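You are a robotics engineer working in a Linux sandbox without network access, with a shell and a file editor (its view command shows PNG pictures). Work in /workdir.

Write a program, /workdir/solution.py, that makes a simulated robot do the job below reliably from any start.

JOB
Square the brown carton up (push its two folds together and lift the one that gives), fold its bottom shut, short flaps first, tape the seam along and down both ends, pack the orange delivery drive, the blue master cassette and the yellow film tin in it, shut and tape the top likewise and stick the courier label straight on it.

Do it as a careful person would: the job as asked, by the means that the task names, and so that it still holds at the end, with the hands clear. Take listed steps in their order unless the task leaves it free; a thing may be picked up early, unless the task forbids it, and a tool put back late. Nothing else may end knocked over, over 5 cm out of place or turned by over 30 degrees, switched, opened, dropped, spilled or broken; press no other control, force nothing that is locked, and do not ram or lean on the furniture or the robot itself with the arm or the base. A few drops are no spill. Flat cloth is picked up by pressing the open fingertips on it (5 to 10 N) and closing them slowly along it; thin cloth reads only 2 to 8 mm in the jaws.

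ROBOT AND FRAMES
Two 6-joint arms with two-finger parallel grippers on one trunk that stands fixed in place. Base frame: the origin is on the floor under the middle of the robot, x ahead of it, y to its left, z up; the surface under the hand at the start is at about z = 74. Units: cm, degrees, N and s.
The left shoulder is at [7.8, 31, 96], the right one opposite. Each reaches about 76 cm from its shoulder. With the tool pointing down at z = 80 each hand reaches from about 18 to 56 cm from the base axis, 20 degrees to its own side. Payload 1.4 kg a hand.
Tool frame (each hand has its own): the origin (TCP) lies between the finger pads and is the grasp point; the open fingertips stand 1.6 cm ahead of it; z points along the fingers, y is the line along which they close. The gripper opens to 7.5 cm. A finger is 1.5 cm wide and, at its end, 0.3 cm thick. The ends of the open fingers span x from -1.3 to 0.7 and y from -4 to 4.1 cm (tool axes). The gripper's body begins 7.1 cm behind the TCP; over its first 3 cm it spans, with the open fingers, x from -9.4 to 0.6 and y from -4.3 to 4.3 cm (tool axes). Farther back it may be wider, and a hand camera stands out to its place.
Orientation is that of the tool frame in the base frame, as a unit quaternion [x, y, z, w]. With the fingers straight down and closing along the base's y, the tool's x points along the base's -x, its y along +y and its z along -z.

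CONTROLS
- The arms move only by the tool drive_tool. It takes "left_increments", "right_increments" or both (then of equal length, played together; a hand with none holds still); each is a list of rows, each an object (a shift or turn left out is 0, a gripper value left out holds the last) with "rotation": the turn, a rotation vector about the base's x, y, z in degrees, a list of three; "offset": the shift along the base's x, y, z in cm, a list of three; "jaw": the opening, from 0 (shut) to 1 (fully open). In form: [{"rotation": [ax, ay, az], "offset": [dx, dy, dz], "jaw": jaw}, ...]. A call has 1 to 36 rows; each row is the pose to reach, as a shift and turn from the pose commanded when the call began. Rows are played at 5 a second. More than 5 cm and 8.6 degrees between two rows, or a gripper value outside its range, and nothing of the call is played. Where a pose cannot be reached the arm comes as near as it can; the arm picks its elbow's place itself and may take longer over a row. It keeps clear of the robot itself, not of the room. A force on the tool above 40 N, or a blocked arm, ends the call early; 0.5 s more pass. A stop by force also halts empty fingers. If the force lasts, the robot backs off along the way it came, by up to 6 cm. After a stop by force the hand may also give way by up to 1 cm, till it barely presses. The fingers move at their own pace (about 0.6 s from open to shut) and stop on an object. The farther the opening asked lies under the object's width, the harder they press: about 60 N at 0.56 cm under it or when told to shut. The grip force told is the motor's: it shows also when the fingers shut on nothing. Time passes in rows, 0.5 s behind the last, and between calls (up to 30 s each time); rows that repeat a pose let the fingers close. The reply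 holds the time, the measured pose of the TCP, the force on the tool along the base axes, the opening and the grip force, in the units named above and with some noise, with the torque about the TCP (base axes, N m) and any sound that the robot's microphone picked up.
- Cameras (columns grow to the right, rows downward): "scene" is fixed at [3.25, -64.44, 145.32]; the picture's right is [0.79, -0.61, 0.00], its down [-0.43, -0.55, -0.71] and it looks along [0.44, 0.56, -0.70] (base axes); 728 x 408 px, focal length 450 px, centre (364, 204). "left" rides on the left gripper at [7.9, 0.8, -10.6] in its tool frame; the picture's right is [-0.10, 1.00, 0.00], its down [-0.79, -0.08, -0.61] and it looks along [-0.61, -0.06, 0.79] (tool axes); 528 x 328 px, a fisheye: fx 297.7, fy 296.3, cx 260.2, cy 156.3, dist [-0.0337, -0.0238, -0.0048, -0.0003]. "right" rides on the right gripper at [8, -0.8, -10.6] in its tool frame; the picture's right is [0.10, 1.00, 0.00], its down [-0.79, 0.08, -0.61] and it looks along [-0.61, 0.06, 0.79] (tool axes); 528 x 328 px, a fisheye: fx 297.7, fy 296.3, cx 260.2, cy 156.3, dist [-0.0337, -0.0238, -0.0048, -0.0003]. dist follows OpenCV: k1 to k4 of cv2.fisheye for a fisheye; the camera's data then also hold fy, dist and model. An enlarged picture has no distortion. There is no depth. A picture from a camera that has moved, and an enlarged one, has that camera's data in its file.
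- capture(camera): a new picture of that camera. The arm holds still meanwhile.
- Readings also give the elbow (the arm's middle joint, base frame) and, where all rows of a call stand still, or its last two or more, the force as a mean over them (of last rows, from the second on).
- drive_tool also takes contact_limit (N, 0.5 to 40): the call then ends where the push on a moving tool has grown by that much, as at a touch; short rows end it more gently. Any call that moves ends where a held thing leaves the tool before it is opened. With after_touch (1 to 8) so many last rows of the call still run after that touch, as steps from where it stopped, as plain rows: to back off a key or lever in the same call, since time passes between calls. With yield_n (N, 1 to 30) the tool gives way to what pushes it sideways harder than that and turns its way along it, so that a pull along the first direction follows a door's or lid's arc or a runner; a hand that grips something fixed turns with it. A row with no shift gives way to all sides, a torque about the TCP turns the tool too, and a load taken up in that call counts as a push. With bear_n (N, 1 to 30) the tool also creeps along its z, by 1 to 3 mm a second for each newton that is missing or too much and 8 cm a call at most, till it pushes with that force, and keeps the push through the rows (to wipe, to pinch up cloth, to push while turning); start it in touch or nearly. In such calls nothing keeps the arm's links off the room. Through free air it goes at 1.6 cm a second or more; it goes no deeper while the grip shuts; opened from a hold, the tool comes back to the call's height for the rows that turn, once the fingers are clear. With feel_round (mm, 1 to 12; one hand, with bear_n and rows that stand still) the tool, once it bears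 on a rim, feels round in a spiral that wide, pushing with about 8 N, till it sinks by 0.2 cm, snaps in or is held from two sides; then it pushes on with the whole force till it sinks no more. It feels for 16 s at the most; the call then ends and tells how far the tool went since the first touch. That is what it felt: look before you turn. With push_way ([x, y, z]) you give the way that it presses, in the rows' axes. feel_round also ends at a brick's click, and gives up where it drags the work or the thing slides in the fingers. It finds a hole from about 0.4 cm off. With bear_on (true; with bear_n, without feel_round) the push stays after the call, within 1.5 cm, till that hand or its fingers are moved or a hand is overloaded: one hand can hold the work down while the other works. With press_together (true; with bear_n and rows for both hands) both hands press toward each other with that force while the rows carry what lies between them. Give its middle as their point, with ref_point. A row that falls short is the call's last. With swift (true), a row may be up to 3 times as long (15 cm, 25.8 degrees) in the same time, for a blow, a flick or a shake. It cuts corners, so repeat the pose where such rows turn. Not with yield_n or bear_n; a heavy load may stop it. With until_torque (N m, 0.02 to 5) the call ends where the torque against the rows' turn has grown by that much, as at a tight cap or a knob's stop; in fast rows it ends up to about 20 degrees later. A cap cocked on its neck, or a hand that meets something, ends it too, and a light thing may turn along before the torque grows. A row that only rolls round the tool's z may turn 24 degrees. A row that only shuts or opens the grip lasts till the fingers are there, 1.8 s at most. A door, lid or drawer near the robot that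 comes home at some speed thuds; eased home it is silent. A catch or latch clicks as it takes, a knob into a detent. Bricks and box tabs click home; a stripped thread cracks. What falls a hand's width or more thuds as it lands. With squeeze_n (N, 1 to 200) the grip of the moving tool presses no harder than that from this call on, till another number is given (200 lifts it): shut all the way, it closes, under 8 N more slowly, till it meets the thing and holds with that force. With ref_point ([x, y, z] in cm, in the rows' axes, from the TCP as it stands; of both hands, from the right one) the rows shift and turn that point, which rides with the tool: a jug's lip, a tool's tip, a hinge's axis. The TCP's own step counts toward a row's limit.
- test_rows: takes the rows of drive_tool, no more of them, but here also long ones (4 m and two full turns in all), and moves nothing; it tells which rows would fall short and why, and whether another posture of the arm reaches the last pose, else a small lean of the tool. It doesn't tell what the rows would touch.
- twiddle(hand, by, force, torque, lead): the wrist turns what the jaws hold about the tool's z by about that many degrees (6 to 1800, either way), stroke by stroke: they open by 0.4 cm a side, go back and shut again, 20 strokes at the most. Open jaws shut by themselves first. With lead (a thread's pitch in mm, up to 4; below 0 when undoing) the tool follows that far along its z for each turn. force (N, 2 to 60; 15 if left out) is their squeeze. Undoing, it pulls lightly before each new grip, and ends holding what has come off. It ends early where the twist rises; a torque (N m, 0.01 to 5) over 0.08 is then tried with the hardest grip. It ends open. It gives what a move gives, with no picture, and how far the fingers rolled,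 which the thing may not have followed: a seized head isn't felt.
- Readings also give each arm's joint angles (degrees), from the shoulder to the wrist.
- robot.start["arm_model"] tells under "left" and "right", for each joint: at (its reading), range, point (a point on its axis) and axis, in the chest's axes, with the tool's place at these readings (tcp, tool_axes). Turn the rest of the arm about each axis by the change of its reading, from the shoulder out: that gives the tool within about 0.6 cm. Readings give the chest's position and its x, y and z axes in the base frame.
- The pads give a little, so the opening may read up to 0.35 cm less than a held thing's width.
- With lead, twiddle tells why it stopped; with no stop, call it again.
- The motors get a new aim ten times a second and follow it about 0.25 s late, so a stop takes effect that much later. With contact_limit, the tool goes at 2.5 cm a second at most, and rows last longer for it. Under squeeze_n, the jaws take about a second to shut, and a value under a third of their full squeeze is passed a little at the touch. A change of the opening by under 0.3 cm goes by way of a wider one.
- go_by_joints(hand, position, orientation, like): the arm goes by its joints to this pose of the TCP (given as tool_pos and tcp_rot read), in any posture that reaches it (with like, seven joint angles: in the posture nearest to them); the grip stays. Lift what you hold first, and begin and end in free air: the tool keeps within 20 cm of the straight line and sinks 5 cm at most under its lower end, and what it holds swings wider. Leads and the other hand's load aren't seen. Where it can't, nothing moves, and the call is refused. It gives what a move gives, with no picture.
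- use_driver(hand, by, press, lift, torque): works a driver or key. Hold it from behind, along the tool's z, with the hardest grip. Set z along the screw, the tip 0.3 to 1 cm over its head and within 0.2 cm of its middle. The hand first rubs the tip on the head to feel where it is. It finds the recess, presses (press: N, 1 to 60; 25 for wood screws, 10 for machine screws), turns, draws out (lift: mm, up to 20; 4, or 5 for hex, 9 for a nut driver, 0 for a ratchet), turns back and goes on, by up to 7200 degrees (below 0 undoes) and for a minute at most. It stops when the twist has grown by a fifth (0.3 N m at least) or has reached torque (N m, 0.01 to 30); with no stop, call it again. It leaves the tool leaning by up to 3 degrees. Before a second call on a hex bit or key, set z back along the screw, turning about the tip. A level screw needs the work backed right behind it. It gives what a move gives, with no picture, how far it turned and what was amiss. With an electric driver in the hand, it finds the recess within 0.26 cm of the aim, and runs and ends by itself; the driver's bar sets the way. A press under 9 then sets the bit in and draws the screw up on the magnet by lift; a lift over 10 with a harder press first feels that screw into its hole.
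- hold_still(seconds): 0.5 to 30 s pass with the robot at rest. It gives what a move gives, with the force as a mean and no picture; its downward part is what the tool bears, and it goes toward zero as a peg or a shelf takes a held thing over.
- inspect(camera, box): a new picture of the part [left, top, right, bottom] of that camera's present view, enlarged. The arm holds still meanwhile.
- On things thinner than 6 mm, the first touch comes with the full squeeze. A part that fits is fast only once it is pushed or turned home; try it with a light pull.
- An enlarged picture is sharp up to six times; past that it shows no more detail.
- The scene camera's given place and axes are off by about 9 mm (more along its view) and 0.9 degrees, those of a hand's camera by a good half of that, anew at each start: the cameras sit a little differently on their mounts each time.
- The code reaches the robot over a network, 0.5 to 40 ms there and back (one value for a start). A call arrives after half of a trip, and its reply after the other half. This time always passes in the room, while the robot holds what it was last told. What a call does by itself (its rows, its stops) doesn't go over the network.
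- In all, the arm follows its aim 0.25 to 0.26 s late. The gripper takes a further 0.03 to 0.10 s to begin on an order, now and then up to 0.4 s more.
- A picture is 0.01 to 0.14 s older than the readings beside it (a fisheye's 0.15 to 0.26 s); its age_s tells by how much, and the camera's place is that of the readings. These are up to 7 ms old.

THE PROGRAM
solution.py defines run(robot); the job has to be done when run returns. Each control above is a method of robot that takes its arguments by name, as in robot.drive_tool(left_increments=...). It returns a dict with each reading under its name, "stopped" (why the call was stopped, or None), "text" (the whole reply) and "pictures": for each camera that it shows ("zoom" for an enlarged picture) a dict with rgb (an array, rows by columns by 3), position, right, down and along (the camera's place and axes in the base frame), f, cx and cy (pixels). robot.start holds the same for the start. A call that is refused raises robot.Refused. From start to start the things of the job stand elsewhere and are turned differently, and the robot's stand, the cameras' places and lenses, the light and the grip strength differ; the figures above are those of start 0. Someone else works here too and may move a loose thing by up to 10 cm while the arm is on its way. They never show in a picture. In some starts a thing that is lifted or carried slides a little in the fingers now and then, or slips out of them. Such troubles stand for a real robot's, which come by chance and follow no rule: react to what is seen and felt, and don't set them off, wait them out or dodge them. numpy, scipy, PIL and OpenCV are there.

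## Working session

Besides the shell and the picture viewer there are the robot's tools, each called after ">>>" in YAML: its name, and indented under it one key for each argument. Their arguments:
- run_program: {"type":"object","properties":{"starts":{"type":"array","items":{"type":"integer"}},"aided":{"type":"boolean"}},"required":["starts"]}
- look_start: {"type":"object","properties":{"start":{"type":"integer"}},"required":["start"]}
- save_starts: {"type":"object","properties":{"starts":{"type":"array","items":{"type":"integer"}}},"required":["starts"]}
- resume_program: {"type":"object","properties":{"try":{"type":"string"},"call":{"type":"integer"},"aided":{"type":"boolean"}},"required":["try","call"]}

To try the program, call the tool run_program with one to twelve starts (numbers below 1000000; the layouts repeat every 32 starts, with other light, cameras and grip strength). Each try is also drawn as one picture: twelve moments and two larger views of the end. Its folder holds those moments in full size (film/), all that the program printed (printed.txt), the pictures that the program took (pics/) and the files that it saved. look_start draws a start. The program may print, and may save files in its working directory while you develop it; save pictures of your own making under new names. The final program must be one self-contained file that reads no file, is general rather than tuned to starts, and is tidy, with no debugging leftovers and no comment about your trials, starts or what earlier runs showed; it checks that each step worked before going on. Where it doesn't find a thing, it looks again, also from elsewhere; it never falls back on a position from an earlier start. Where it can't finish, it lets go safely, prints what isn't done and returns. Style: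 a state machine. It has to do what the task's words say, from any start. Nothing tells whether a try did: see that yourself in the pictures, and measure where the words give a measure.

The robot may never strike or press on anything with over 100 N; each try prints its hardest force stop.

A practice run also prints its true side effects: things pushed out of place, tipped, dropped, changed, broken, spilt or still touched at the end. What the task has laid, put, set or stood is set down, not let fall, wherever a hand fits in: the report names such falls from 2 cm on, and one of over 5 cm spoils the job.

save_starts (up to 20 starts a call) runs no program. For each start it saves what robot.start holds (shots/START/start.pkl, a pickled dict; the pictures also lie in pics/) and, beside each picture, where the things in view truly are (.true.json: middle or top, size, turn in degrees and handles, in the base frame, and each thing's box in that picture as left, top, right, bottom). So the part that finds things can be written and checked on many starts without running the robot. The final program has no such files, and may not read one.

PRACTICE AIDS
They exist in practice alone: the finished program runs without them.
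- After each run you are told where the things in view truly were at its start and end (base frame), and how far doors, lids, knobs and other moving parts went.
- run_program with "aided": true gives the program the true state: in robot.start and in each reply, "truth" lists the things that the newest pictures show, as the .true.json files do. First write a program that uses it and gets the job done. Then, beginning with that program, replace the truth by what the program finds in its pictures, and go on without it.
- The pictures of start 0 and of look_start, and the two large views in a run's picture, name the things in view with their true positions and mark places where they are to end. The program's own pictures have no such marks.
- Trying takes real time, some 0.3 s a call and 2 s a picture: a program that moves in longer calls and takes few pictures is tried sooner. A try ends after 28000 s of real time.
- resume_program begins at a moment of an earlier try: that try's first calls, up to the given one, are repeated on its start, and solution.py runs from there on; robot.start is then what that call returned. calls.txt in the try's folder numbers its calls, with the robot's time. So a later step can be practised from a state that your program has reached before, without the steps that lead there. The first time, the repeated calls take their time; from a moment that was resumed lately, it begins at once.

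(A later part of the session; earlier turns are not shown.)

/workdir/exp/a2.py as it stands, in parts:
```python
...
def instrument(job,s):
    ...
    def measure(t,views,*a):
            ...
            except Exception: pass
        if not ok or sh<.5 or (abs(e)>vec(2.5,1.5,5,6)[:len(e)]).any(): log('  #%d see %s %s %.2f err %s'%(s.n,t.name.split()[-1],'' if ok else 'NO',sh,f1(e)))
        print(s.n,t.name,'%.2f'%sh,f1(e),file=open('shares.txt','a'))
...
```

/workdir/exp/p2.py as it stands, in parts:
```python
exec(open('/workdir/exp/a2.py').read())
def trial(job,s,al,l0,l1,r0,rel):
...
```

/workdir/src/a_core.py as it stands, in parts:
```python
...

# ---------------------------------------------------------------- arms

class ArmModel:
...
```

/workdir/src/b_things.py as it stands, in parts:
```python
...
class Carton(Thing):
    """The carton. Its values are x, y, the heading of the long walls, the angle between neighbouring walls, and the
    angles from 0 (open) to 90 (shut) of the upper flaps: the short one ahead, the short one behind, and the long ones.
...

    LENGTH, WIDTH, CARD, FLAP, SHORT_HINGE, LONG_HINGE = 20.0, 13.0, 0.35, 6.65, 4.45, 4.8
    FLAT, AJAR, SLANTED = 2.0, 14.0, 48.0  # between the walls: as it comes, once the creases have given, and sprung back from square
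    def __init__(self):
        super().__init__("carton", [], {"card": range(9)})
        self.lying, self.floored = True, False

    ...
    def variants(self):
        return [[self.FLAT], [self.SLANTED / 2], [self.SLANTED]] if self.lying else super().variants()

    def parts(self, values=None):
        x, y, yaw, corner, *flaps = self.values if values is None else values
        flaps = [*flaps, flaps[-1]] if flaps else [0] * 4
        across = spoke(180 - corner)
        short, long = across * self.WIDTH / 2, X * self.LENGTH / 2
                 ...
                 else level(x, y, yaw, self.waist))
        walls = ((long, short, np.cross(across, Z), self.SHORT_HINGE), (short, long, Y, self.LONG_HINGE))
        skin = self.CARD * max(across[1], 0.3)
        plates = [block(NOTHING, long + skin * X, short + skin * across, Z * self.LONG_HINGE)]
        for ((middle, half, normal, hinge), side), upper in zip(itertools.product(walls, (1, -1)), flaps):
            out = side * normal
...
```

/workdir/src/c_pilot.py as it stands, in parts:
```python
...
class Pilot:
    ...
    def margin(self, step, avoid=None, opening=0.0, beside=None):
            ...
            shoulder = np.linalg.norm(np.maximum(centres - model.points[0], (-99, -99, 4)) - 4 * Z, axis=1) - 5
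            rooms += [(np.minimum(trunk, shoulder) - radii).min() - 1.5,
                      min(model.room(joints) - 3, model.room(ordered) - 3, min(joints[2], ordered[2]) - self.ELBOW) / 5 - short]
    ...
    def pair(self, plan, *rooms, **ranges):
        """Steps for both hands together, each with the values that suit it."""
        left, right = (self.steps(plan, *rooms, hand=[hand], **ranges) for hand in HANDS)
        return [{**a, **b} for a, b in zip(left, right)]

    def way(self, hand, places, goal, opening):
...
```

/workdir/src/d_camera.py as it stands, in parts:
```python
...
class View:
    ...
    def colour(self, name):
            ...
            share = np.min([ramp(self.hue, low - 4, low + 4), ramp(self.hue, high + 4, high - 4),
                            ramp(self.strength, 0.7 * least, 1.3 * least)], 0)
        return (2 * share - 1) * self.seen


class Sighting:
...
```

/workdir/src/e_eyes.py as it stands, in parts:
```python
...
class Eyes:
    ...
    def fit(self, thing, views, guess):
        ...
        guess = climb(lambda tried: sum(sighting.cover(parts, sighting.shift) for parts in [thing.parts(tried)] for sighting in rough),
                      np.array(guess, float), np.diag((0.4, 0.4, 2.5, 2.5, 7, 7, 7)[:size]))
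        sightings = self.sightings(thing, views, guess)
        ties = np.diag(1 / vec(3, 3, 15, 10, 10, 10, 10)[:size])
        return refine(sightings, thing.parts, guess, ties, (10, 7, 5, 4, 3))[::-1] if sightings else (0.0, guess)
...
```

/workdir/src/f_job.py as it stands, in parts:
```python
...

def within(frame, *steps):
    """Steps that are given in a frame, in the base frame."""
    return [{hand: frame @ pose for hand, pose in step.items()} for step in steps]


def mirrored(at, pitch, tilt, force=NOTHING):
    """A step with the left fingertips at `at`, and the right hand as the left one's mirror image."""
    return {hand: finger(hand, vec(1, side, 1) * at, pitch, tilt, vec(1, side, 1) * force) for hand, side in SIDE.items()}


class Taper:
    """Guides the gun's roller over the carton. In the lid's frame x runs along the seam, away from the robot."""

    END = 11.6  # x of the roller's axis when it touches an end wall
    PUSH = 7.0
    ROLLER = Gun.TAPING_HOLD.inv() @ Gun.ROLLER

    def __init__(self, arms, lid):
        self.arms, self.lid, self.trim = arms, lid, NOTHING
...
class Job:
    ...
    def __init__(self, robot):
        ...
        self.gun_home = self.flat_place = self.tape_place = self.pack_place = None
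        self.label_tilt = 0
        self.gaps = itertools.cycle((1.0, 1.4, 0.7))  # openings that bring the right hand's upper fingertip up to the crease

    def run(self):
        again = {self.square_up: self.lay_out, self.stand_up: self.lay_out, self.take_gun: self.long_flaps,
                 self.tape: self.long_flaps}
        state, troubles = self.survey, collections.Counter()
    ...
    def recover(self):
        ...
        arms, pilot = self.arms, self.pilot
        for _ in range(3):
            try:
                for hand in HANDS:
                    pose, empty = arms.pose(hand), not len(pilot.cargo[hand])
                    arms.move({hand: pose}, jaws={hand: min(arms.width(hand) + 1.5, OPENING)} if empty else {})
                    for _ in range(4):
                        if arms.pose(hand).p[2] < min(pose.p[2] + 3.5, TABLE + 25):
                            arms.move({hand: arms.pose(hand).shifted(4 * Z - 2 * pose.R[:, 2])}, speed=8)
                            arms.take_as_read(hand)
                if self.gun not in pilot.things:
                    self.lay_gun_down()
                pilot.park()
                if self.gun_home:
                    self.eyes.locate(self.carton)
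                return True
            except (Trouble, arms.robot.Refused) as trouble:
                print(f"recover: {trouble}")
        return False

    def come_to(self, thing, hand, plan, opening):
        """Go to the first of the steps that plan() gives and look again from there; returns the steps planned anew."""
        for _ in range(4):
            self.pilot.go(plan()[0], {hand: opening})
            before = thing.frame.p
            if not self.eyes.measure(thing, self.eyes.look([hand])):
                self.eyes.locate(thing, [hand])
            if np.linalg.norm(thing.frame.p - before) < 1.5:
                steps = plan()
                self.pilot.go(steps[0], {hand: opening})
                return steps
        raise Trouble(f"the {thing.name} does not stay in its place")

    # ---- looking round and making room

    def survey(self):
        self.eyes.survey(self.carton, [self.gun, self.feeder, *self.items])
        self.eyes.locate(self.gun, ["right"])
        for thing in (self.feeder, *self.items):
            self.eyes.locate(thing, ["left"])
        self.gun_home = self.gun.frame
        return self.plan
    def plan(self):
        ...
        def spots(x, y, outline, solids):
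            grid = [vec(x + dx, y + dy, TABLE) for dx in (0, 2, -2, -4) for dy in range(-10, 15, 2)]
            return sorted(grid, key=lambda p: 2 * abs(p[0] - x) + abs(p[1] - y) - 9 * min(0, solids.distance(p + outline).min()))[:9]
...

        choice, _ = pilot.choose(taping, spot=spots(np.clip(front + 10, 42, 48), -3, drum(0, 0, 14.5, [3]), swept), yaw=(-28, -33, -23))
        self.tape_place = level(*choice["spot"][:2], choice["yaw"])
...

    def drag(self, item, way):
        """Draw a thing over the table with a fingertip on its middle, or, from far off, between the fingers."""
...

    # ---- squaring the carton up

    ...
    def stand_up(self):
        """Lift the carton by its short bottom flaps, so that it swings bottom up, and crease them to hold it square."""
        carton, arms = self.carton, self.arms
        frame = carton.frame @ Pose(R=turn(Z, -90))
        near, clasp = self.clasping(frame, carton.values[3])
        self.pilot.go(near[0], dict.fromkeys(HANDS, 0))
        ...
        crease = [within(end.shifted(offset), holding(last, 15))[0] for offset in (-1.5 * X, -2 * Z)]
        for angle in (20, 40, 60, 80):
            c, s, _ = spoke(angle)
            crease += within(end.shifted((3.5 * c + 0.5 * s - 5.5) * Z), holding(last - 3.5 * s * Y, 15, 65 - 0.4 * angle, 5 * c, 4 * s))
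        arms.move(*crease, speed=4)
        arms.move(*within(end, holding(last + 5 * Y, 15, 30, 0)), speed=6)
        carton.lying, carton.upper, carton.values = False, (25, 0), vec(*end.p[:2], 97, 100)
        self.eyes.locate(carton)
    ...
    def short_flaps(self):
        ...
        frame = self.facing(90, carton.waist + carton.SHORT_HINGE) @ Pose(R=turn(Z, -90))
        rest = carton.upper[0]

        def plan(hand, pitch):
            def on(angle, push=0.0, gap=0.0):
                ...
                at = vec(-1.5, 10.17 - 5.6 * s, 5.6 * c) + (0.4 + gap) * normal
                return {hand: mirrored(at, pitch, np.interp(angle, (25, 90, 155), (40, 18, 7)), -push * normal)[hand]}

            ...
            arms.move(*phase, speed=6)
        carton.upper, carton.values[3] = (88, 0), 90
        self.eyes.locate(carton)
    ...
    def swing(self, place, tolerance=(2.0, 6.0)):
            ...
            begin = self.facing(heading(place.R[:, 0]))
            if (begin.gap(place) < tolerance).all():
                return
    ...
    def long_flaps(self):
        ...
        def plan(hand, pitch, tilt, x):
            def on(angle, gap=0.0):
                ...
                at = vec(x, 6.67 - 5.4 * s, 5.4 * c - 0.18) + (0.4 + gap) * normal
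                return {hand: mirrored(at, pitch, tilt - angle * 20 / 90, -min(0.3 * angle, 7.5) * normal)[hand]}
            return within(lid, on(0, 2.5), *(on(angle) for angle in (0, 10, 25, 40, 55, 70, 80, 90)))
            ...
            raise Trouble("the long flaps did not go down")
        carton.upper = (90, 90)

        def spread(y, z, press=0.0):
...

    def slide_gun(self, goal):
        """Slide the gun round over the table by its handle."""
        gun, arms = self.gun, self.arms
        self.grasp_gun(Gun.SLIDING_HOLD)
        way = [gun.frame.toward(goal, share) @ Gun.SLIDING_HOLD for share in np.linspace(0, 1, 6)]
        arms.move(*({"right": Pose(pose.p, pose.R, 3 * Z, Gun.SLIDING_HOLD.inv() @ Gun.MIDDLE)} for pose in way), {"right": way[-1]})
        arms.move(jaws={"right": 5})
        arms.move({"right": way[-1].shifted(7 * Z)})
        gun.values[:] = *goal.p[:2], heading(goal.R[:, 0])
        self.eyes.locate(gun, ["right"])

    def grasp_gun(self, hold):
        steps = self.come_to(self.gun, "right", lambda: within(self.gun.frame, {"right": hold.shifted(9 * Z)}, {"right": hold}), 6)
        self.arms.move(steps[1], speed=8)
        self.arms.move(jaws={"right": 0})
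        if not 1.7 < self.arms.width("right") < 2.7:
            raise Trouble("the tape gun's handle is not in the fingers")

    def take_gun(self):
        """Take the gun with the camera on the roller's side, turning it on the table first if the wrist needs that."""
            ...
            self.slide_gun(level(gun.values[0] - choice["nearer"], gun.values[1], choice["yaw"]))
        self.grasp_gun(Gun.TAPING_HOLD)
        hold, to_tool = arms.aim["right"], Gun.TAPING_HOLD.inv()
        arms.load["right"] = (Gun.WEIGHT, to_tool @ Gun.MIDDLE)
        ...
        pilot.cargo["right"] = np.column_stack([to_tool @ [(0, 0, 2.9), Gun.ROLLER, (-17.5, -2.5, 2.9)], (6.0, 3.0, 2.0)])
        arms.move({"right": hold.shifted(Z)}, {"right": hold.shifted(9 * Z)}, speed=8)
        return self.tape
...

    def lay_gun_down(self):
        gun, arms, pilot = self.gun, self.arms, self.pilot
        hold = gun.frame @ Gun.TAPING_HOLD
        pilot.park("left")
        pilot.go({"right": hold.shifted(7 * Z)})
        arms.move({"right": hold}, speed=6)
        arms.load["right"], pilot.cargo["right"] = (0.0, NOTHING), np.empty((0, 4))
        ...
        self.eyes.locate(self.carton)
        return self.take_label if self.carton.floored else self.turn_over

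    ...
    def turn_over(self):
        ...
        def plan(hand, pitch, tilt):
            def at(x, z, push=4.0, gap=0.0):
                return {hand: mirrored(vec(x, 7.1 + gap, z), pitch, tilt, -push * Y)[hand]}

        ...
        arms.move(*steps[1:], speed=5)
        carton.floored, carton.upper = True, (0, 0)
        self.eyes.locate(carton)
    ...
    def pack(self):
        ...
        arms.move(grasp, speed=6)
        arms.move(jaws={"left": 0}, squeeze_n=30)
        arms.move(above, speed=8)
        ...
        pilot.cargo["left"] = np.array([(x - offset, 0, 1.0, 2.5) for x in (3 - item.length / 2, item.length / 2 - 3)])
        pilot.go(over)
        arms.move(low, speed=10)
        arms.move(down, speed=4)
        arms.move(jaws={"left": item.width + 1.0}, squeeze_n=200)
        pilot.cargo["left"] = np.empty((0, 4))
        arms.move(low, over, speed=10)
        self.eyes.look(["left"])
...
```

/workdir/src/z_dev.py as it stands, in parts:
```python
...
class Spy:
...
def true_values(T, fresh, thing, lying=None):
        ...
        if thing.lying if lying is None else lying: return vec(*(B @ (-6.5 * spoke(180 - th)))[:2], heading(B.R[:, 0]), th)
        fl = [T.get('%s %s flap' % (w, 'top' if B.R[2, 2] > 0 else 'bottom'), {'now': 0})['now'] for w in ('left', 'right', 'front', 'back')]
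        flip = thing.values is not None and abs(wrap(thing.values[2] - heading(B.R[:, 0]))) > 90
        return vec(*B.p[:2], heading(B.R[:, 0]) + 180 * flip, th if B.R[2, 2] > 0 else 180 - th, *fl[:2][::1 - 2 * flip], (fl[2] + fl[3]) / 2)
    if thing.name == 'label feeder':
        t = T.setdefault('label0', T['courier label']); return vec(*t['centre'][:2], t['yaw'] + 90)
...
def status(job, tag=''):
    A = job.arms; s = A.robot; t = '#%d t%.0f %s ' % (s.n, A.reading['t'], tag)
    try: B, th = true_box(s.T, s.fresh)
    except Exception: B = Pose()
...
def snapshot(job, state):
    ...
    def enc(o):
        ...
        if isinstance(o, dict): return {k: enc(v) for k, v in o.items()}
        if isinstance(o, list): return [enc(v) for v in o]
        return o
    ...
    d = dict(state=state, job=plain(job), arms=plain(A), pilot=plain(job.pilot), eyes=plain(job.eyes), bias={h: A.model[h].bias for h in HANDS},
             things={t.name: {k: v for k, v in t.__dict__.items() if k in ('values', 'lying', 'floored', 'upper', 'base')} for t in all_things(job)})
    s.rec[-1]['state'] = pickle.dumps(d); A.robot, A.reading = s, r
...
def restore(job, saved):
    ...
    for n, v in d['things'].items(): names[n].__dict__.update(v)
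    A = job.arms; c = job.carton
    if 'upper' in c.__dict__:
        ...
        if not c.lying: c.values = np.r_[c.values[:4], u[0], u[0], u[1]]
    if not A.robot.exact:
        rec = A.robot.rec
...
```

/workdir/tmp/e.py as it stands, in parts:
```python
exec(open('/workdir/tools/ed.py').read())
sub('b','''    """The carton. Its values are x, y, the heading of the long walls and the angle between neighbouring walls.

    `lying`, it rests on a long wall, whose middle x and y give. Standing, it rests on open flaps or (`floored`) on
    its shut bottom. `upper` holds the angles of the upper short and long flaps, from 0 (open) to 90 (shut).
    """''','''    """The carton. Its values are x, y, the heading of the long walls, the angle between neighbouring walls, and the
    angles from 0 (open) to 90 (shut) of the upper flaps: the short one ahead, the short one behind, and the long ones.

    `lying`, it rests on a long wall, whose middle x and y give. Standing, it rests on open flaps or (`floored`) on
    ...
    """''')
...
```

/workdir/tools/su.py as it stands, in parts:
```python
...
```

```bash
cd /workdir && python3 - <<'E'
import re
s=open('tools/su.py').read()
s=s.replace("s+=' %s(a%.1f o%.1f s%.1f)'%(h[0],p@d,SIDE[h]*p@n_-.35,-p[2]-4.45)","s+=' %s(a%.1f o%.1f s%.1f F%s)'%(h[0],p@d,SIDE[h]*p@n_-.35,-p[2]-4.45,f1(A.push(h),0))")
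s=s.replace("        A=P.A; A.reading=y=r['reply'];","        A=P.A\n        for h in HANDS:\n            if h+'_increments' in r['args']: row=r['args'][h+'_increments'][-1]; A.sent[h]=Pose(A.sent[h].p+row['offset'],from_rotvec(row['rotation'])@A.sent[h].R)\n        A.reading=y=r['reply'];")
s=s.replace("        print('#%d'%k,s,Spy.carton(P))","        if len(r['args'])>1: print('#%d'%k,s,Spy.carton(P))")
s=s.replace("for st in (4,9,10): su(68,st)","for k in ((68,4),(68,9),(68,10),(58,5),(58,11)): su(*k)")
open('tools/su.py','w').write(s)
E
python3 tools/su.py 2>&1 | cut -c1-170
```

```text
start 4
#124  l(a-0.6 o-0.5 s4.1 F0,-4,-2) r(a3.5 o-0.2 s4.0 F0,3,0) box 44.2,1.1,81.1 y-2 r-1 p89 th92 bot 6/5/1/0
#125  l(a-1.0 o-0.6 s3.4 F0,-3,1) r(a2.1 o-0.2 s3.3 F-0,3,0) box 40.8,-0.7,89.2 y2 r-0 p165 th88 bot 7/6/1/0
#126  l(a-1.2 o-4.2 s0.6 F0,-3,-5) r(a-0.0 o-0.0 s0.5 F-2,4,-3) box 43.5,0.8,85.4 y13 r0 p180 th88 bot 85/1/1/0
#127  l(a-0.0 o2.1 s4.9 F-0,1,2) r(a-0.9 o7.0 s5.5 F0,-1,1) box 42.9,1.4,85.4 y11 r-0 p-180 th85 bot 51/1/-1/0
start 9
#126  l(a-0.4 o-0.5 s3.0 F-0,-4,-2) r(a3.3 o-0.0 s3.8 F1,5,-0) box 42.4,1.0,81.1 y-2 r-1 p89 th92 bot 6/5/1/0 top 0/0/1?/0
#127  l(a-0.0 o-0.6 s3.5 F0,-3,1) r(a2.2 o-0.0 s3.1 F-1,3,0) box 36.8,-1.1,89.3 y5 r-2 p-179 th86 bot 6/5/1/0 top 0/0/1?/0
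#128  l(a-0.1 o-3.5 s1.5 F1,-4,-6) r(a2.3 o-2.4 s1.5 F0,4,-7) box 40.6,-0.8,85.4 y6 r0 p180 th88 bot 69/66/1/0 top 0/0/1?/1
#129  l(a0.5 o4.3 s5.1 F-0,1,2) r(a1.7 o5.1 s5.2 F-0,-0,1) box 40.4,-0.7,85.4 y7 r0 p180 th84 bot 37/35/0/0 top 0/0/1?/0
start 10
#151  l(a-0.9 o-0.3 s3.1 F-0,-4,-2) r(a3.6 o-0.6 s4.7 F0,4,-0) box 40.7,-6.1,81.0 y0 r-1 p90 th94 bot 5/6/0/1
#152  l(a-0.5 o-0.4 s3.1 F0,-3,1) r(a1.0 o-0.8 s3.5 F-1,3,0) box 35.2,-7.2,89.1 y3 r-2 p-177 th86 bot 6/6/0/1
#153  l(a-0.5 o-3.1 s1.1 F1,-4,-6) r(a1.3 o-3.5 s1.4 F0,3,-6) box 39.3,-7.2,85.4 y5 r0 p180 th89 bot 70/79/0/1 top 0/0/0/1
#154  l(a-0.3 o5.0 s4.9 F-0,1,1) r(a0.9 o3.6 s5.4 F-0,-1,2) box 39.1,-7.3,85.4 y5 r0 p180 th85 bot 33/45/0/-1 top 0/0/0/1
start 5
#129  l(a-0.5 o-0.9 s3.8 F0,-4,-2) r(a3.1 o-0.4 s3.7 F-0,3,0) box 42.8,0.8,81.1 y-1 r-1 p89 th90 bot 5/4/1/1 top 1/0/0/0
#130  l(a-0.7 o-0.9 s3.2 F1,-3,0) r(a2.4 o-0.4 s2.7 F-1,3,0) box 37.1,-3.0,89.4 y5 r-2 p-179 th86 bot 6/5/1/1 top 1/0/0/0
#131  l(a-0.9 o-3.6 s1.3 F1,-3,-6) r(a2.4 o-3.0 s1.0 F0,3,-6) box 40.9,-2.9,85.4 y6 r-0 p180 th88 bot 69/71/1/1 top 1/0/0/1
#132  l(a-0.6 o4.4 s4.9 F-0,1,1) r(a2.2 o4.4 s4.9 F-0,-1,2) box 40.7,-2.9,85.4 y6 r0 p180 th84 bot 36/37/0/0 top 1/0/0/0
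start 11
#127  l(a-0.4 o-0.3 s5.3 F-1,-3,-2) r(a3.3 o-0.7 s3.4 F1,4,-0) box 42.5,-0.2,81.1 y-4 r-1 p89 th92 bot 4/5/0/0
#128  l(a-2.4 o-0.3 s3.8 F0,-2,1) r(a3.1 o-0.7 s3.1 F-1,2,1) box 37.2,-3.0,88.9 y3 r-3 p-178 th88 bot 6/5/0/0
#129  l(a-2.4 o-3.1 s1.8 F1,-3,-7) r(a3.0 o-3.5 s0.9 F-0,3,-6) box 41.1,-2.9,85.4 y3 r-0 p180 th88 bot 68/75/0/-2 top 0/0/0/1
#130  l(a-2.5 o4.9 s5.3 F-0,1,2) r(a3.2 o4.0 s4.9 F-0,-0,1) box 40.8,-2.9,85.4 y5 r0 p180 th84 bot 32/44/0/-1
```

```bash
cd /workdir && cat > tmp/e1.py <<'E'
import sys; sys.path.insert(0,'tools')
from ed import *
between('b','''    """The carton. Its values are x, y''','''    LENGTH, WIDTH''','''    """The carton. Its values are x, y, the heading of the long walls and the angle between neighbouring walls.

    `lying`, it rests on a long wall, whose middle x and y give. Standing, it rests on open flaps or (`floored`) on
    its shut bottom, and `upper` holds the angles of the upper short and long flaps, from 0 (open) to 90 (shut).
    """

''')
sub('b',"self.lying, self.floored = True, False","self.lying, self.floored, self.upper = True, False, (0, 0)")
sub('b','''        x, y, yaw, corner, *flaps = self.values if values is None else values
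        flaps = [*flaps, flaps[-1]] if flaps else [0] * 4
''','''        x, y, yaw, corner = self.values if values is None else values
''')
sub('b',"zip(itertools.product(walls, (1, -1)), flaps)","zip(itertools.product(walls, (1, -1)), np.repeat(self.upper, 2))")
sub('e',"(0.4, 0.4, 2.5, 2.5, 7, 7, 7)","(0.4, 0.4, 2.5, 2.5)")
sub('e',"vec(3, 3, 15, 10, 10, 10, 10)","vec(3, 3, 15, 10)")
between('z',"        fl = [T.get('%s %s flap'","    if thing.name == 'label feeder'","        return vec(*B.p[:2], heading(B.R[:, 0]), th if B.R[2, 2] > 0 else 180 - th)\n")
between('z',"    A = job.arms; c = job.carton","    if not A.robot.exact","    A = job.arms\n")
E
python3 tmp/e1.py; for s in 0 1; do grep -E 'see|==' runs/068_start$s/log.txt | head -12 | cut -c1-110; done; grep -E 'tin' runs/068_start10/shares.txt | head -12; grep -n "^def " tools/lib.py
```

```text
#52 t56 == survey  box 36.2,-21.8,74.6 y-31 r0 p90 th2
#52 t56 == plan  box 36.2,-21.8,74.6 y-31 r0 p90 th2
  #63 see drive NO 0.09 err 0.4,23.6,10.2
  #68 see drive NO 0.05 err 0.6,23.8,29.9
  #73 see drive NO 0.09 err 1.5,21.1,16.3
#111 t127 == clear R[-13.3,20.1,5.4] F0,2,-0 w7.5|  box 36.2,-21.8,74.6 y-31 r0 p90 th2
  #40 see gun  0.74 err 1.2,-0.1,0.3
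  #43 see feeder  0.62 err 1.0,0.6,-0.7
  #46 see drive  0.80 err 0.8,0.6,-0.1
  #49 see tin  0.70 err 1.1,0.7,0.0
  #52 see cassette  0.92 err 0.9,0.5,0.1
#52 t56 == survey  box 36.5,-18.2,74.6 y-13 r0 p90 th2
#52 t56 == plan  box 36.5,-18.2,74.6 y-13 r0 p90 th2
  #56 see drive  0.83 err 0.8,0.6,0.8
  #63 see drive NO 0.00 err 2.0,24.2,-6.2
  #68 see drive NO 0.05 err 6.7,24.6,-1.1
  #73 see drive NO 0.12 err 2.6,9.6,2.1
  #90 see drive  0.78 err 0.8,1.1,0.1
49 film tin 0.19 0.2,-0.2,0.0
54 film tin 0.17 0.2,0.1,0.0
59 film tin 0.16 0.2,-0.2,0.0
76 film tin 0.80 0.2,-0.0,-0.0
93 film tin 0.44 0.3,-0.1,-0.0
100 film tin 0.68 0.5,0.6,0.0
4:def load_start(n):
9:def rundir(n): return glob.glob('/workdir/runs/%03d_start%d'%n if isinstance(n,tuple) else '/workdir/runs/%03d_*'%n)[0]
10:def load_rec(n): return {r['n']:r for r in pickle.load(open(rundir(n)+'/rec.pkl','rb'))}
11:def load_pic(n,k,rec=None):
14:def truth_of(r): return {t['name'].replace('brown carton ','').replace('brown ',''):t for t in r['reply'].get('truth',[])}
17:def ortho(V,frame,xr,yr,ppc,grid=1):
29:def tool_of(y,h): return Pose(y[h+'_tool_pos'],Rotation.from_quat(y[h+'_tcp_rot']).as_matrix())
31:def feas(h,P,seed=None,floor=74.5):
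41:def body_gap(M,q):
47:def ik(h,p,R):
59:def room(h,P):
64:def ikf(h,p,R,loads):
71:def truth_upto(rec,k):
76:def draw(s,parts,txt=''):
```

```bash
cd /workdir && cat > tmp/d1.py <<'E'
exec(open('/workdir/tools/play.py').read())
for st in (0,1):
    P=Play(68,st); P.state(52); print(st,[(t.name[-5:],f1(t.values,0)) for t in all_things(P.job)])
    for k in range(54,62):
        r=P.rec[k]
        if r['name']!='drive_tool': continue
        P.A.reading=y=r['reply']; T=truth_upto(P.rec,k); t=T['orange delivery drive']
        print(k,len(r['args'].get('left_increments',[])),f1(P.A.tip('left')),'z',f1(P.A.pose('left').R[:,2],2),'F',f1(y['left_force'],0),f1(t['centre']),t['yaw'],'orange delivery drive' in truth_of(r))
P=Play(68,10); P.state(max(k for k in P.rec if k<90 and 'state' in P.rec[k])); tin=P.job.items[1]; ims=[]
for k in (49,54,59,76,93):
    V=P.view(k); v=P.truth(tin,k); c=V.facing(vec(*v[:2],75),6,80); m=((c.colour('yellow')+1)*127).astype(np.uint8); p=((c.colour('pale')+1)*127).astype(np.uint8)
    ims.append(np.vstack([c.rgb[:,:,::-1],np.dstack([p,m,0*m])])); q=c.project(vec(*v[:2],76.1)+2.35*spoke(np.float64(45))).astype(int); print(k,c.rgb[q[1],q[0]],c.hue[q[1],q[0]],c.strength[q[1],q[0]],np.exp(c.grey))
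cv2.imwrite('tmp/a.png',np.hstack(ims))
E
python3 tmp/d1.py
```

```text
0 [('arton', '40,-16,59,2'), ('e gun', '46,-43,7'), ('eeder', '58,13,-8'), ('drive', '35,9,48'), ('m tin', '46,3,140'), ('sette', '56,-2,68')]
54 5 35.4,8.7,79.1 z 0.20,-0.16,-0.97 F 3,-2,-1 34.5,9.1,75.0 -132.0 True
57 1 35.2,8.8,79.1 z 0.20,-0.16,-0.97 F 1,-1,0 34.5,9.1,75.0 -132.0 True
58 5 34.5,9.1,76.1 z 0.18,-0.14,-0.97 F 0,0,5 34.5,9.1,75.0 -132.0 True
59 22 35.4,46.4,76.2 z 0.19,0.12,-0.97 F -1,-1,0 34.1,26.9,75.0 -139.0 True
60 2 35.4,46.4,80.1 z 0.19,0.12,-0.98 F -0,-0,-2 34.1,26.9,75.0 -139.0 True
61 2 31.1,43.9,86.5 z 0.14,0.08,-0.99 F 2,2,0 34.1,26.9,75.0 -139.0 True
1 [('arton', '39,-11,78,2'), ('e gun', '49,-41,2'), ('eeder', '59,12,-8'), ('drive', '33,7,83'), ('m tin', '39,24,113'), ('sette', '44,8,37')]
54 3 33.1,6.3,78.9 z 0.18,-0.17,-0.97 F 1,-2,-0 31.9,6.8,75.0 -97.0 True
57 1 33.1,6.4,78.8 z 0.18,-0.17,-0.97 F 0,-0,-2 31.9,6.8,75.0 -97.0 True
58 5 32.8,6.9,75.8 z 0.16,-0.16,-0.97 F -1,1,3 31.9,6.8,75.0 -97.0 True
59 23 33.5,45.8,75.8 z 0.17,0.12,-0.98 F -0,0,-2 29.8,26.0,75.0 -100.0 True
60 2 33.5,45.9,79.6 z 0.16,0.11,-0.98 F 1,0,-1 29.8,26.0,75.0 -100.0 True
61 2 29.5,43.1,85.9 z 0.13,0.09,-0.99 F -1,0,0 29.8,26.0,75.0 -100.0 True
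49 [253 253 223] 102.36831 0.100349575 [248.07 243.11 238.01]
54 [255 255 235] 129.59744 0.057839308 [244.68 235.74 226.93]
59 [255 255 236] 133.12492 0.05490392 [244.6  235.51 227.09]
76 [255 254 190] 97.66095 0.25193784 [244.46 235.46 226.77]
93 [255 255 160] 92.32462 0.41988835 [252.71 248.65 244.06]
```

View /workdir/tmp/a.png

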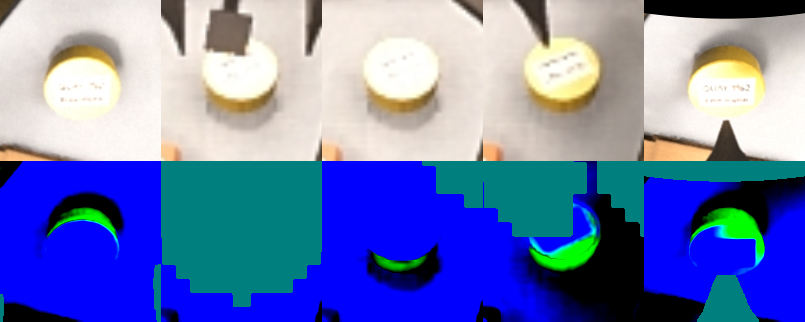

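```bash
cd /workdir && cat > tmp/e2.py <<'E'
import sys; sys.path.insert(0,'tools')
from ed import *
between('b','''    """The carton. Its values are x, y''','''    LENGTH, WIDTH''','''    """The carton. Its values are x, y, the heading of the long walls and the angle between neighbouring walls.

    `lying`, it rests on a long wall, whose middle x and y give. Standing, it rests on open flaps or (`floored`) on
    its shut bottom. A fifth value then tells how far the upper long flaps are folded, from 0 (open) to 90 (shut),
    and `short` tells the same of the short ones.
    """

''')
sub('b',"self.lying, self.floored, self.upper = True, False, (0, 0)","self.lying, self.floored, self.short = True, False, 0")
sub('b','''        x, y, yaw, corner = self.values if values is None else values
''','''        x, y, yaw, corner, folded = [*(self.values if values is None else values), 0][:5]
''')
sub('b',"(long, short, np.cross(across, Z), self.SHORT_HINGE), (short, long, Y, self.LONG_HINGE))","(long, short, np.cross(across, Z), self.SHORT_HINGE, self.short), (short, long, Y, self.LONG_HINGE, folded))")
sub('b',"for ((middle, half, normal, hinge), side), upper in zip(itertools.product(walls, (1, -1)), np.repeat(self.upper, 2)):","for (middle, half, normal, hinge, upper), side in itertools.product(walls, (1, -1)):")
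sub('b',"        return [[self.FLAT], [self.SLANTED / 2], [self.SLANTED]] if self.lying else super().variants()","""        if self.lying:
            return [[self.FLAT], [self.SLANTED / 2], [self.SLANTED]]
        return [[self.values[3], folded] for folded in (0, 45, 90)]""")
sub('c','''            rooms += [(np.minimum(trunk, shoulder) - radii).min() - 1.5,''','''            pole = np.linalg.norm(centres[:, :2] - (-1.5, 0), axis=1) + 1.5
            rooms += [(np.min([trunk, shoulder, pole], 0) - radii).min() - 1.5,''')
sub('d','''                            ramp(self.strength, 0.7 * least, 1.3 * least)], 0)
''','''                            ramp(self.strength, 0.7 * least, 1.3 * least)], 0)
            if name == "yellow":  # in glare it cannot be told from white
                share = np.maximum(share, 0.5 * ramp(self.smooth[..., :2].min(-1), 246, 251))
''')
sub('e',"(0.4, 0.4, 2.5, 2.5)","(0.4, 0.4, 2.5, 2.5, 7)")
sub('e',"vec(3, 3, 15, 10)","vec(3, 3, 15, 10, 10)")

# holding things
sub('f','''        self.label_tilt = 0
''','''        self.held = {}  # for a hand: what it holds, and the pose in which it took it
        self.label_tilt = 0
''')
sub('f','''self.stand_up: self.lay_out, self.take_gun: self.long_flaps,
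                 self.tape: self.long_flaps}''','''self.stand_up: self.lay_out, self.long_flaps: self.short_flaps,
                 self.take_gun: self.long_flaps, self.tape: self.long_flaps, self.lay_gun_down: self.long_flaps}''')
between('f','''        for _ in range(3):
            try:
                for hand in HANDS:''','''    def come_to''','''        for _ in range(3):
            try:
                for hand in HANDS[::-1]:
                    pose, empty = arms.pose(hand), not len(pilot.cargo[hand])
                    arms.move({hand: pose}, jaws={hand: min(arms.width(hand) + 1.5, OPENING)} if empty else {})
                    for _ in range(6):
                        if arms.pose(hand).p[2] < np.clip(pose.p[2] + 3.5, TABLE + 19, TABLE + 25):
                            arms.move({hand: arms.pose(hand).shifted(3 * Z - pose.R[:, 2])}, speed=8)
                            arms.take_as_read(hand)
                for hand in list(self.held):
                    self.put_back(hand)
                pilot.park()
                if self.gun_home:
                    self.eyes.locate(self.carton)
                return True
            except (Trouble, arms.robot.Refused) as trouble:
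                print(f"recover: {trouble}")
        return False

    def grip(self, hand, thing, width, balls, squeeze=200):
        """Shut the fingers on a thing; `balls` fill it, in the tool frame."""
        self.arms.move(jaws={hand: 0}, squeeze_n=squeeze)
        if abs(self.arms.width(hand) - width) > 0.7:
            raise Trouble(f"the {thing.name} is not in the fingers")
        self.held[hand], self.pilot.cargo[hand] = (thing, self.arms.aim[hand]), np.array(balls)
        self.pilot.things.remove(thing)

    def let_go(self, hand, wider):
        self.arms.load[hand], self.pilot.cargo[hand] = (0.0, NOTHING), np.empty((0, 4))
        self.arms.move({hand: self.arms.aim[hand]})
        self.arms.move(jaws={hand: min(self.arms.width(hand) + wider, OPENING)}, squeeze_n=200)
        del self.held[hand]

    def put_back(self, hand):
        """Lay what a hand holds where it was taken, unless it has slipped out."""
        thing, hold = self.held[hand]
        if self.arms.width(hand) > 1:
            self.pilot.park(OTHER[hand])
            self.pilot.go({hand: hold.shifted(7 * Z)})
            self.arms.move({hand: hold}, speed=6)
        self.let_go(hand, 2.8)
        self.pilot.things.append(thing)
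        self.arms.move({hand: self.arms.aim[hand].shifted(7 * Z)})

''')
# dragging
between('f','''    def drag(self, item, way):''','''    # ---- squaring the carton up''','''    def drawing(self, thing, hand, points):
        """Steps that press a fingertip on a thing at the first point and draw it through the others."""
        pilot = self.pilot

        def plan(pitch, roll, yaw):
            def at(point, force=NOTHING):
                lean = np.interp(pilot.reach(hand, point), (25, 45, 56, 62), (8, 22, 25, 35)) + pitch
                return {hand: finger(hand, point, lean, 0, force, pilot.outward(hand, point) + yaw, roll)}

            pulls = [at(b, 2 * unit(b - a + 1e-6) - 5 * Z) for a, b in zip(points, points[1:])]
            return [at(points[0] + 3.5 * Z), at(points[0], -5 * Z), *pulls, at(points[-1]), at(points[-1] + 4 * Z)]

        return pilot.steps(plan, pilot.solids(thing), pitch=(0, -8, 5, -16), roll=(0, -25, 25), yaw=(0, 20, -20))

    def drag(self, item, way):
        """Draw a thing over the table with a fingertip on its middle, or, from far off, between the fingers."""
        arms, pilot = self.arms, self.pilot
        way = np.vstack([np.linspace(a, b, 8)[:-1] for a, b in zip(way, way[1:])] + way[-1:])
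        hand = "right" if pilot.reach("left", way[0]) > max(pilot.reach("right", way[0]), 62) else "left"
        pinch = pilot.reach(hand, way[0]) > 63
        if pinch or hand == "right":
            way = way[:np.argmax(pilot.reach("left", way) < 58) + 1]

        def plan():
            points = way + np.outer(np.linspace(1, 0, len(way)), item.frame.p - way[0])

            def pinching(pitch, share):
                outward = pilot.outward(hand, points[0])
                yaw = outward + share * wrap(item.values[2] - outward, 180) * (not item.round)
                grip = 1.6 * Z + (3.8 - item.length / 2) * spoke(yaw)
                return [{hand: finger(hand, point + grip, pitch, yaw=yaw)} for point in (points[0] + 4 * Z, *points, points[-1] + 5 * Z)]

            if pinch:
                return pilot.steps(pinching, pilot.solids(item), pitch=(42, 46, 50, 53), share=(1.0, 0.7))
            return self.drawing(item, hand, points + (item.height - 0.1) * Z)

        pilot.park(OTHER[hand])
        _, touch, *pulls, away = self.come_to(item, hand, plan, OPENING * pinch)
        if np.linalg.norm(item.frame.p - way[0]) > 3:
            return
        arms.move(touch, speed=5)
        arms.move(jaws={hand: 0})
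        arms.move(*pulls, speed=5 if pinch else 9)
        arms.move(jaws={hand: OPENING * pinch})
        arms.move(away)
        item.values[:2] = way[-1, :2]

    def lay_out(self):
        """Slide the flat carton to where both its folds are free."""
        carton = self.carton
        others, outline = self.pilot.solids(carton), slab(np.linspace(-11.5, 11.5, 9), np.linspace(-23, 10, 12), [1])
        for _ in range(4):
            self.eyes.locate(carton)
            begin = carton.frame @ Pose(R=turn(Z, -90))
            if (begin.gap(self.flat_place) < (1.8, 7)).all() or carton.values[3] > carton.AJAR:
                return self.square_up if carton.lying else self.short_flaps

            def frames(aside):
                return [begin.shifted(aside).toward(self.flat_place, share) for share in np.linspace(0, 1, 6)]

            def room(aside):
                return min(2.0, *(others.distance(frame @ outline).min() for frame in frames(aside))) - 0.05 * np.abs(aside).sum()

            way = [begin] + frames(max(slab((0, -3), (1, 4, 7), [0]), key=room))
            over, *steps = together(*(self.drawing(carton, hand, [frame @ vec(0, 11 * side - 6.5, 0.8) for frame in way])
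                                      for hand, side in SIDE.items()))
            self.pilot.go(over, dict.fromkeys(HANDS, 0))
            self.arms.move(*steps, speed=8)
            carton.values[:3] = *self.flat_place.p[:2], heading(self.flat_place.R[:, 1])
        raise Trouble("the flat carton did not slide to its place")

''')
sub('c','''        left, right = (self.steps(plan, *rooms, hand=[hand], **ranges) for hand in HANDS)
        return [{**a, **b} for a, b in zip(left, right)]
''','''        return together(*(self.steps(plan, *rooms, hand=[hand], **ranges) for hand in HANDS))
''')
between('f','def within(frame','class Taper','')
sub('a','''# ---------------------------------------------------------------- arms
''','''def within(frame, *steps):
    """Steps, {hand: Pose}, that are given in a frame, in the base frame."""
    return [{hand: frame @ pose for hand, pose in step.items()} for step in steps]


def together(left, right):
    """Steps for both hands, from the steps of each."""
    return [{**a, **b} for a, b in zip(left, right)]


def either(hand, at, pitch, tilt, force=NOTHING):
    """A step with the left fingertips at `at`, or for the right hand its mirror image."""
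    mirror = vec(1, SIDE[hand], 1)
    return {hand: finger(hand, mirror * at, pitch, tilt, mirror * force)}


# ---------------------------------------------------------------- arms
''')
sub('f',"{hand: mirrored(at, pitch, np.interp(angle, (25, 90, 155), (40, 18, 7)), -push * normal)[hand]}","either(hand, at, pitch, np.interp(angle, (25, 90, 155), (40, 18, 7)), -push * normal)")
sub('f',"{hand: mirrored(at, pitch, tilt - angle * 20 / 90, -min(0.3 * angle, 7.5) * normal)[hand]}","either(hand, at, pitch, tilt - angle * 20 / 90, -min(0.3 * angle, 7.5) * normal)")
sub('f',"{hand: mirrored(vec(x, 7.1 + gap, z), pitch, tilt, -push * Y)[hand]}","either(hand, vec(x, 7.1 + gap, z), pitch, tilt, -push * Y)")
# creasing
between('f','''        for angle in (20, 40, 60, 80):
            c, s, _ = spoke(angle)
            crease''','''        arms.move(*crease, speed=4)''','''        for inward, lower, tilt, push, press in ((1, 0, 60, 8, 0), (2.4, 0, 52, 8, 1), (3.4, 0.3, 45, 5, 4), (4.1, 1.5, 39, 2.5, 5),
                                                 (4.4, 3.0, 33, 0.5, 5)):
            crease += within(end.shifted(-(2 + lower) * Z), holding(last - inward * Y, 15, tilt, push, press))
''')
sub('f',"carton.lying, carton.upper, carton.values = False, (25, 0), vec(*end.p[:2], 97, 100)","carton.lying, carton.short, carton.values = False, 30, vec(*end.p[:2], 97, 95, 0)")
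sub('f',"rest = carton.upper[0]","rest = min(carton.short, 60)")
sub('f','''        carton, arms = self.carton, self.arms
        frame = self.facing(90, carton.waist''','''        carton, arms = self.carton, self.arms
        self.swing(level(*self.flat_place.p[:2], 90), (15.0, 50.0))
        frame = self.facing(90, carton.waist''')
sub('f',"carton.upper, carton.values[3] = (88, 0), 90","carton.short = 88")
sub('f',"            if (begin.gap(place) < tolerance).all():","            if (begin.gap(place) < tolerance).all() or carton.values[4] > 20:")
sub('f',"        carton.upper = (90, 90)\n","        carton.values[4] = 90\n")
sub('f',"carton.floored, carton.upper = True, (0, 0)","carton.floored, carton.short, carton.values[4] = True, 0, 0")
sub('f',"for dx in (0, 2, -2, -4)","for dx in (0, 2, -2, -4, 4)")
sub('f',"np.clip(front + 10, 42, 48)","np.clip(front + 10, 44, 48)")
# gun
between('f','''    def slide_gun(self, goal):''','''    def take_gun''','''    def slide_gun(self, goal):
        """Slide the gun round over the table by its handle."""
        gun, hold = self.gun, Gun.SLIDING_HOLD
        self.grasp_gun(hold, 3.0)
        self.arms.move(*({"right": gun.frame.toward(goal, share) @ hold} for share in np.linspace(0, 1, 6)))
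        gun.values[:] = *goal.p[:2], heading(goal.R[:, 0])
        self.leave("right")
        self.eyes.locate(gun, ["right"])

    def grasp_gun(self, hold, borne):
        gun, to_tool = self.gun, hold.inv()
        _, grasp = self.come_to(gun, "right", lambda: within(gun.frame, {"right": hold.shifted(9 * Z)}, {"right": hold}), 6)
        self.arms.move(grasp, speed=8)
        self.grip("right", gun, 2.2, np.column_stack([to_tool @ [(0, 0, 2.9), Gun.ROLLER, (-17.5, -2.5, 2.9)], (6.0, 3.0, 2.0)]))
        self.arms.load["right"] = (borne, to_tool @ Gun.MIDDLE)

''')
between('f','''        self.grasp_gun(Gun.TAPING_HOLD)
''','''        arms.move({"right": hold.shifted(Z)}''','''        self.grasp_gun(Gun.TAPING_HOLD, Gun.WEIGHT)
        hold = arms.aim["right"]
''')
between('f','''    def put_back(self, hand):''','''    def come_to''','''    def leave(self, hand):
        """Let go of a thing on the table and lift the hand off it."""
        self.pilot.things.append(self.let_go(hand, 2.8))
        self.arms.move({hand: self.arms.aim[hand].shifted(7 * Z)})

    def put_back(self, hand):
        """Lay what a hand holds where it was taken, unless it has slipped out."""
        _, hold = self.held[hand]
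        if self.arms.width(hand) > 1:
            self.pilot.park(OTHER[hand])
            self.pilot.go({hand: hold.shifted(7 * Z)})
            self.arms.move({hand: hold}, speed=6)
        self.leave(hand)

''')
sub('f',"        del self.held[hand]\n","        return self.held.pop(hand)[0]\n")
between('f','''    def lay_gun_down(self):''','''        return self.take_label if''','''    def lay_gun_down(self):
        self.put_back("right")
        self.eyes.locate(self.carton)
        if self.carton.values[4] < 65:
            raise Trouble("the tape does not hold the flaps")
''')
between('f','''        arms.move(jaws={"left": 0}, squeeze_n=30)''','''        pilot.go(over)
        arms.move(low, speed=10)''','''        self.grip("left", item, item.width, [(side * (item.length / 2 - 3) - offset, 0, 1.0, 2.5) for side in (1, -1)], 30)
        arms.move(above, speed=8)
''')
sub('f','''        arms.move(jaws={"left": item.width + 1.0}, squeeze_n=200)
        pilot.cargo["left"] = np.empty((0, 4))
''','''        self.let_go("left", 1.2)
''')
sub('z',"return vec(*B.p[:2], heading(B.R[:, 0]), th if B.R[2, 2] > 0 else 180 - th)","return vec(*B.p[:2], heading(B.R[:, 0]), th if B.R[2, 2] > 0 else 180 - th, np.mean([T.get('%s %s flap' % (w, 'top' if B.R[2, 2] > 0 else 'bottom'), {'now': 0})['now'] for w in ('front', 'back')]))")
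sub('z',"'floored', 'upper', 'base'","'floored', 'short', 'base'")
sub('z',"        if isinstance(o, list): return [enc(v) for v in o]","        if isinstance(o, (list, tuple)): return [enc(v) for v in o]")
sub('z',"    A = job.arms\n    if not A.robot.exact","""    A = job.arms; c = job.carton
    if 'upper' in c.__dict__:
        c.short, u = c.__dict__.pop('upper')
        if not c.lying: c.values = np.r_[c.values[:4], u]
    if not A.robot.exact""")
sub('exp/a2.py',"vec(2.5,1.5,5,6)","vec(2.5,1.5,5,6,15)")
E
python3 tmp/e2.py; cat tools/evalbox.py; cat tools/plan.py
```

```text
exec(open('/workdir/tools/play.py').read())
def cases(run,st,ks=None):
    P=Play(run,st); c=P.job.carton; seen=set()
    for k in P.shots:
        cams=[P.rec.get(j,{}).get('args',{}).get('camera') for j in (k-3,k-2,k)]
        if cams!=['left','right','scene'] or k<60 or (ks and k not in ks) or P.rec[k]['name']!='capture': continue
        T=truth_upto(P.rec,k); fr=set(truth_of(P.rec[k-4])); B,th=true_box(T,fr)
        if abs(B.R[2,2])<.9: continue
        key=tuple(np.round(B.p/2))+(round(heading(B.R[:,0])/10),T['left bottom flap']['now']//10,T['left top flap']['now']//10,T['front top flap']['now']//30,T['front bottom flap']['now']//30)
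        if key in seen: continue
        seen.add(key); P.state(k); c.lying=False; c.floored=B.R[2,2]>0; c.values=None
        key0=P.key
        for r in (run,65,60):
            try: P.key=(r,st); V=[P.view(j) for j in (k-3,k-2,k)]; break
            except Exception: V=None
        P.key=key0
        if V: yield P,k,V,true_values(T,fr,c)
if __name__=='__main__':
  rng=np.random.default_rng(0)
  for run,st in eval(sys.argv[1]):
    for P,k,V,t in cases(run,st):
        c=P.job.carton; s='%d #%d true %s'%(st,k,f1(t[3:],0))
        for g in ([(30,30,0),(88,88,0)] if t[6]<20 else [(90,90,90),(88,88,45)]):
            c.values=np.r_[t[:3]+rng.normal(size=3)*(1,1,4),92,g]; t0=time.time(); sh,v=P.E.fit(c,V,c.values)
            s+=' | %.2f e %s %s'%(sh,f1((v-t)[:3]),f1(v[3:],0))
        print(s,'%.1fs'%(time.time()-t0))
exec(open('/workdir/tools/lib.py').read())
LAY=json.load(open('/workdir/tools/layouts.json'))
K=4.2
def px(p): return (int((38-p[1])*K),int((92-p[0])*K))
def rect(im,c,yaw,l,w,col,t=1):
    R=turn(Z,yaw); cv2.polylines(im,[np.array([px(vec(c[0],c[1],0)+R@vec(a*l/2,b*w/2,0)) for a,b in((1,1),(1,-1),(-1,-1),(-1,1))])],True,col,t)
def base(n):
    d,T=load_start(n); lay=LAY[str(n)]; im=np.full((int(80*K),int(108*K),3),255,np.uint8)
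    for x in range(20,91,10): cv2.line(im,px((x,38)),px((x,-70)),(230,230,230)); cv2.putText(im,str(x),px((x,37)),0,.3,(0,0,0))
    for y in range(-60,31,10): cv2.line(im,px((92,y)),px((10,y)),(230,230,230)); cv2.putText(im,str(y),px((13,y+2)),0,.3,(0,0,0))
    tx,ty=lay['table']; cv2.polylines(im,[np.array([px((tx,40)),px((tx,ty)),px((95,ty))])],False,(90,90,90),1)
    c=lay['carton']; rect(im,vec(*c[:2],0)+turn(Z,c[2])@X*6.5,c[2],33.3,22.9,(30,100,170),2)
    f=lay['feeder']; rect(im,f,f[2],12,11.8,(0,0,0),2); l=lay['leaflet']; rect(im,l,0,19,42,(150,200,200),1)
    g=lay['gun']; G=Pose((g[0],g[1],0),turn(Z,g[2])); rect(im,G@vec(-9.35,-1.7,0),g[2],12,2,(0,0,255),2); cv2.circle(im,px(G@vec(3.4,.85,0)),int(5.4*K),(0,0,255),2); cv2.circle(im,px(G@vec(14.1,-5,0)),5,(0,0,255),2)
    for nm,col in(('orange delivery drive',(0,140,255)),('blue master cassette',(255,60,0)),('yellow film tin',(0,200,200)),('courier label',(200,0,200))):
        if nm in T:
            t=T[nm]
            if 'tin' in nm: cv2.circle(im,px(t['centre']),int(2.8*K),col,2)
            else: rect(im,t['centre'],t['yaw'],t['size'][0],t['size'][1],col,2)
    cv2.putText(im,str(n),(40,20),0,.6,(0,0,0),2); cv2.rectangle(im,(0,0),im.shape[1::-1],(0,0,0)); return im
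if __name__=='__main__': mont([base(n) for n in range(12)],'/workdir/tmp/a.png',cols=4)
```

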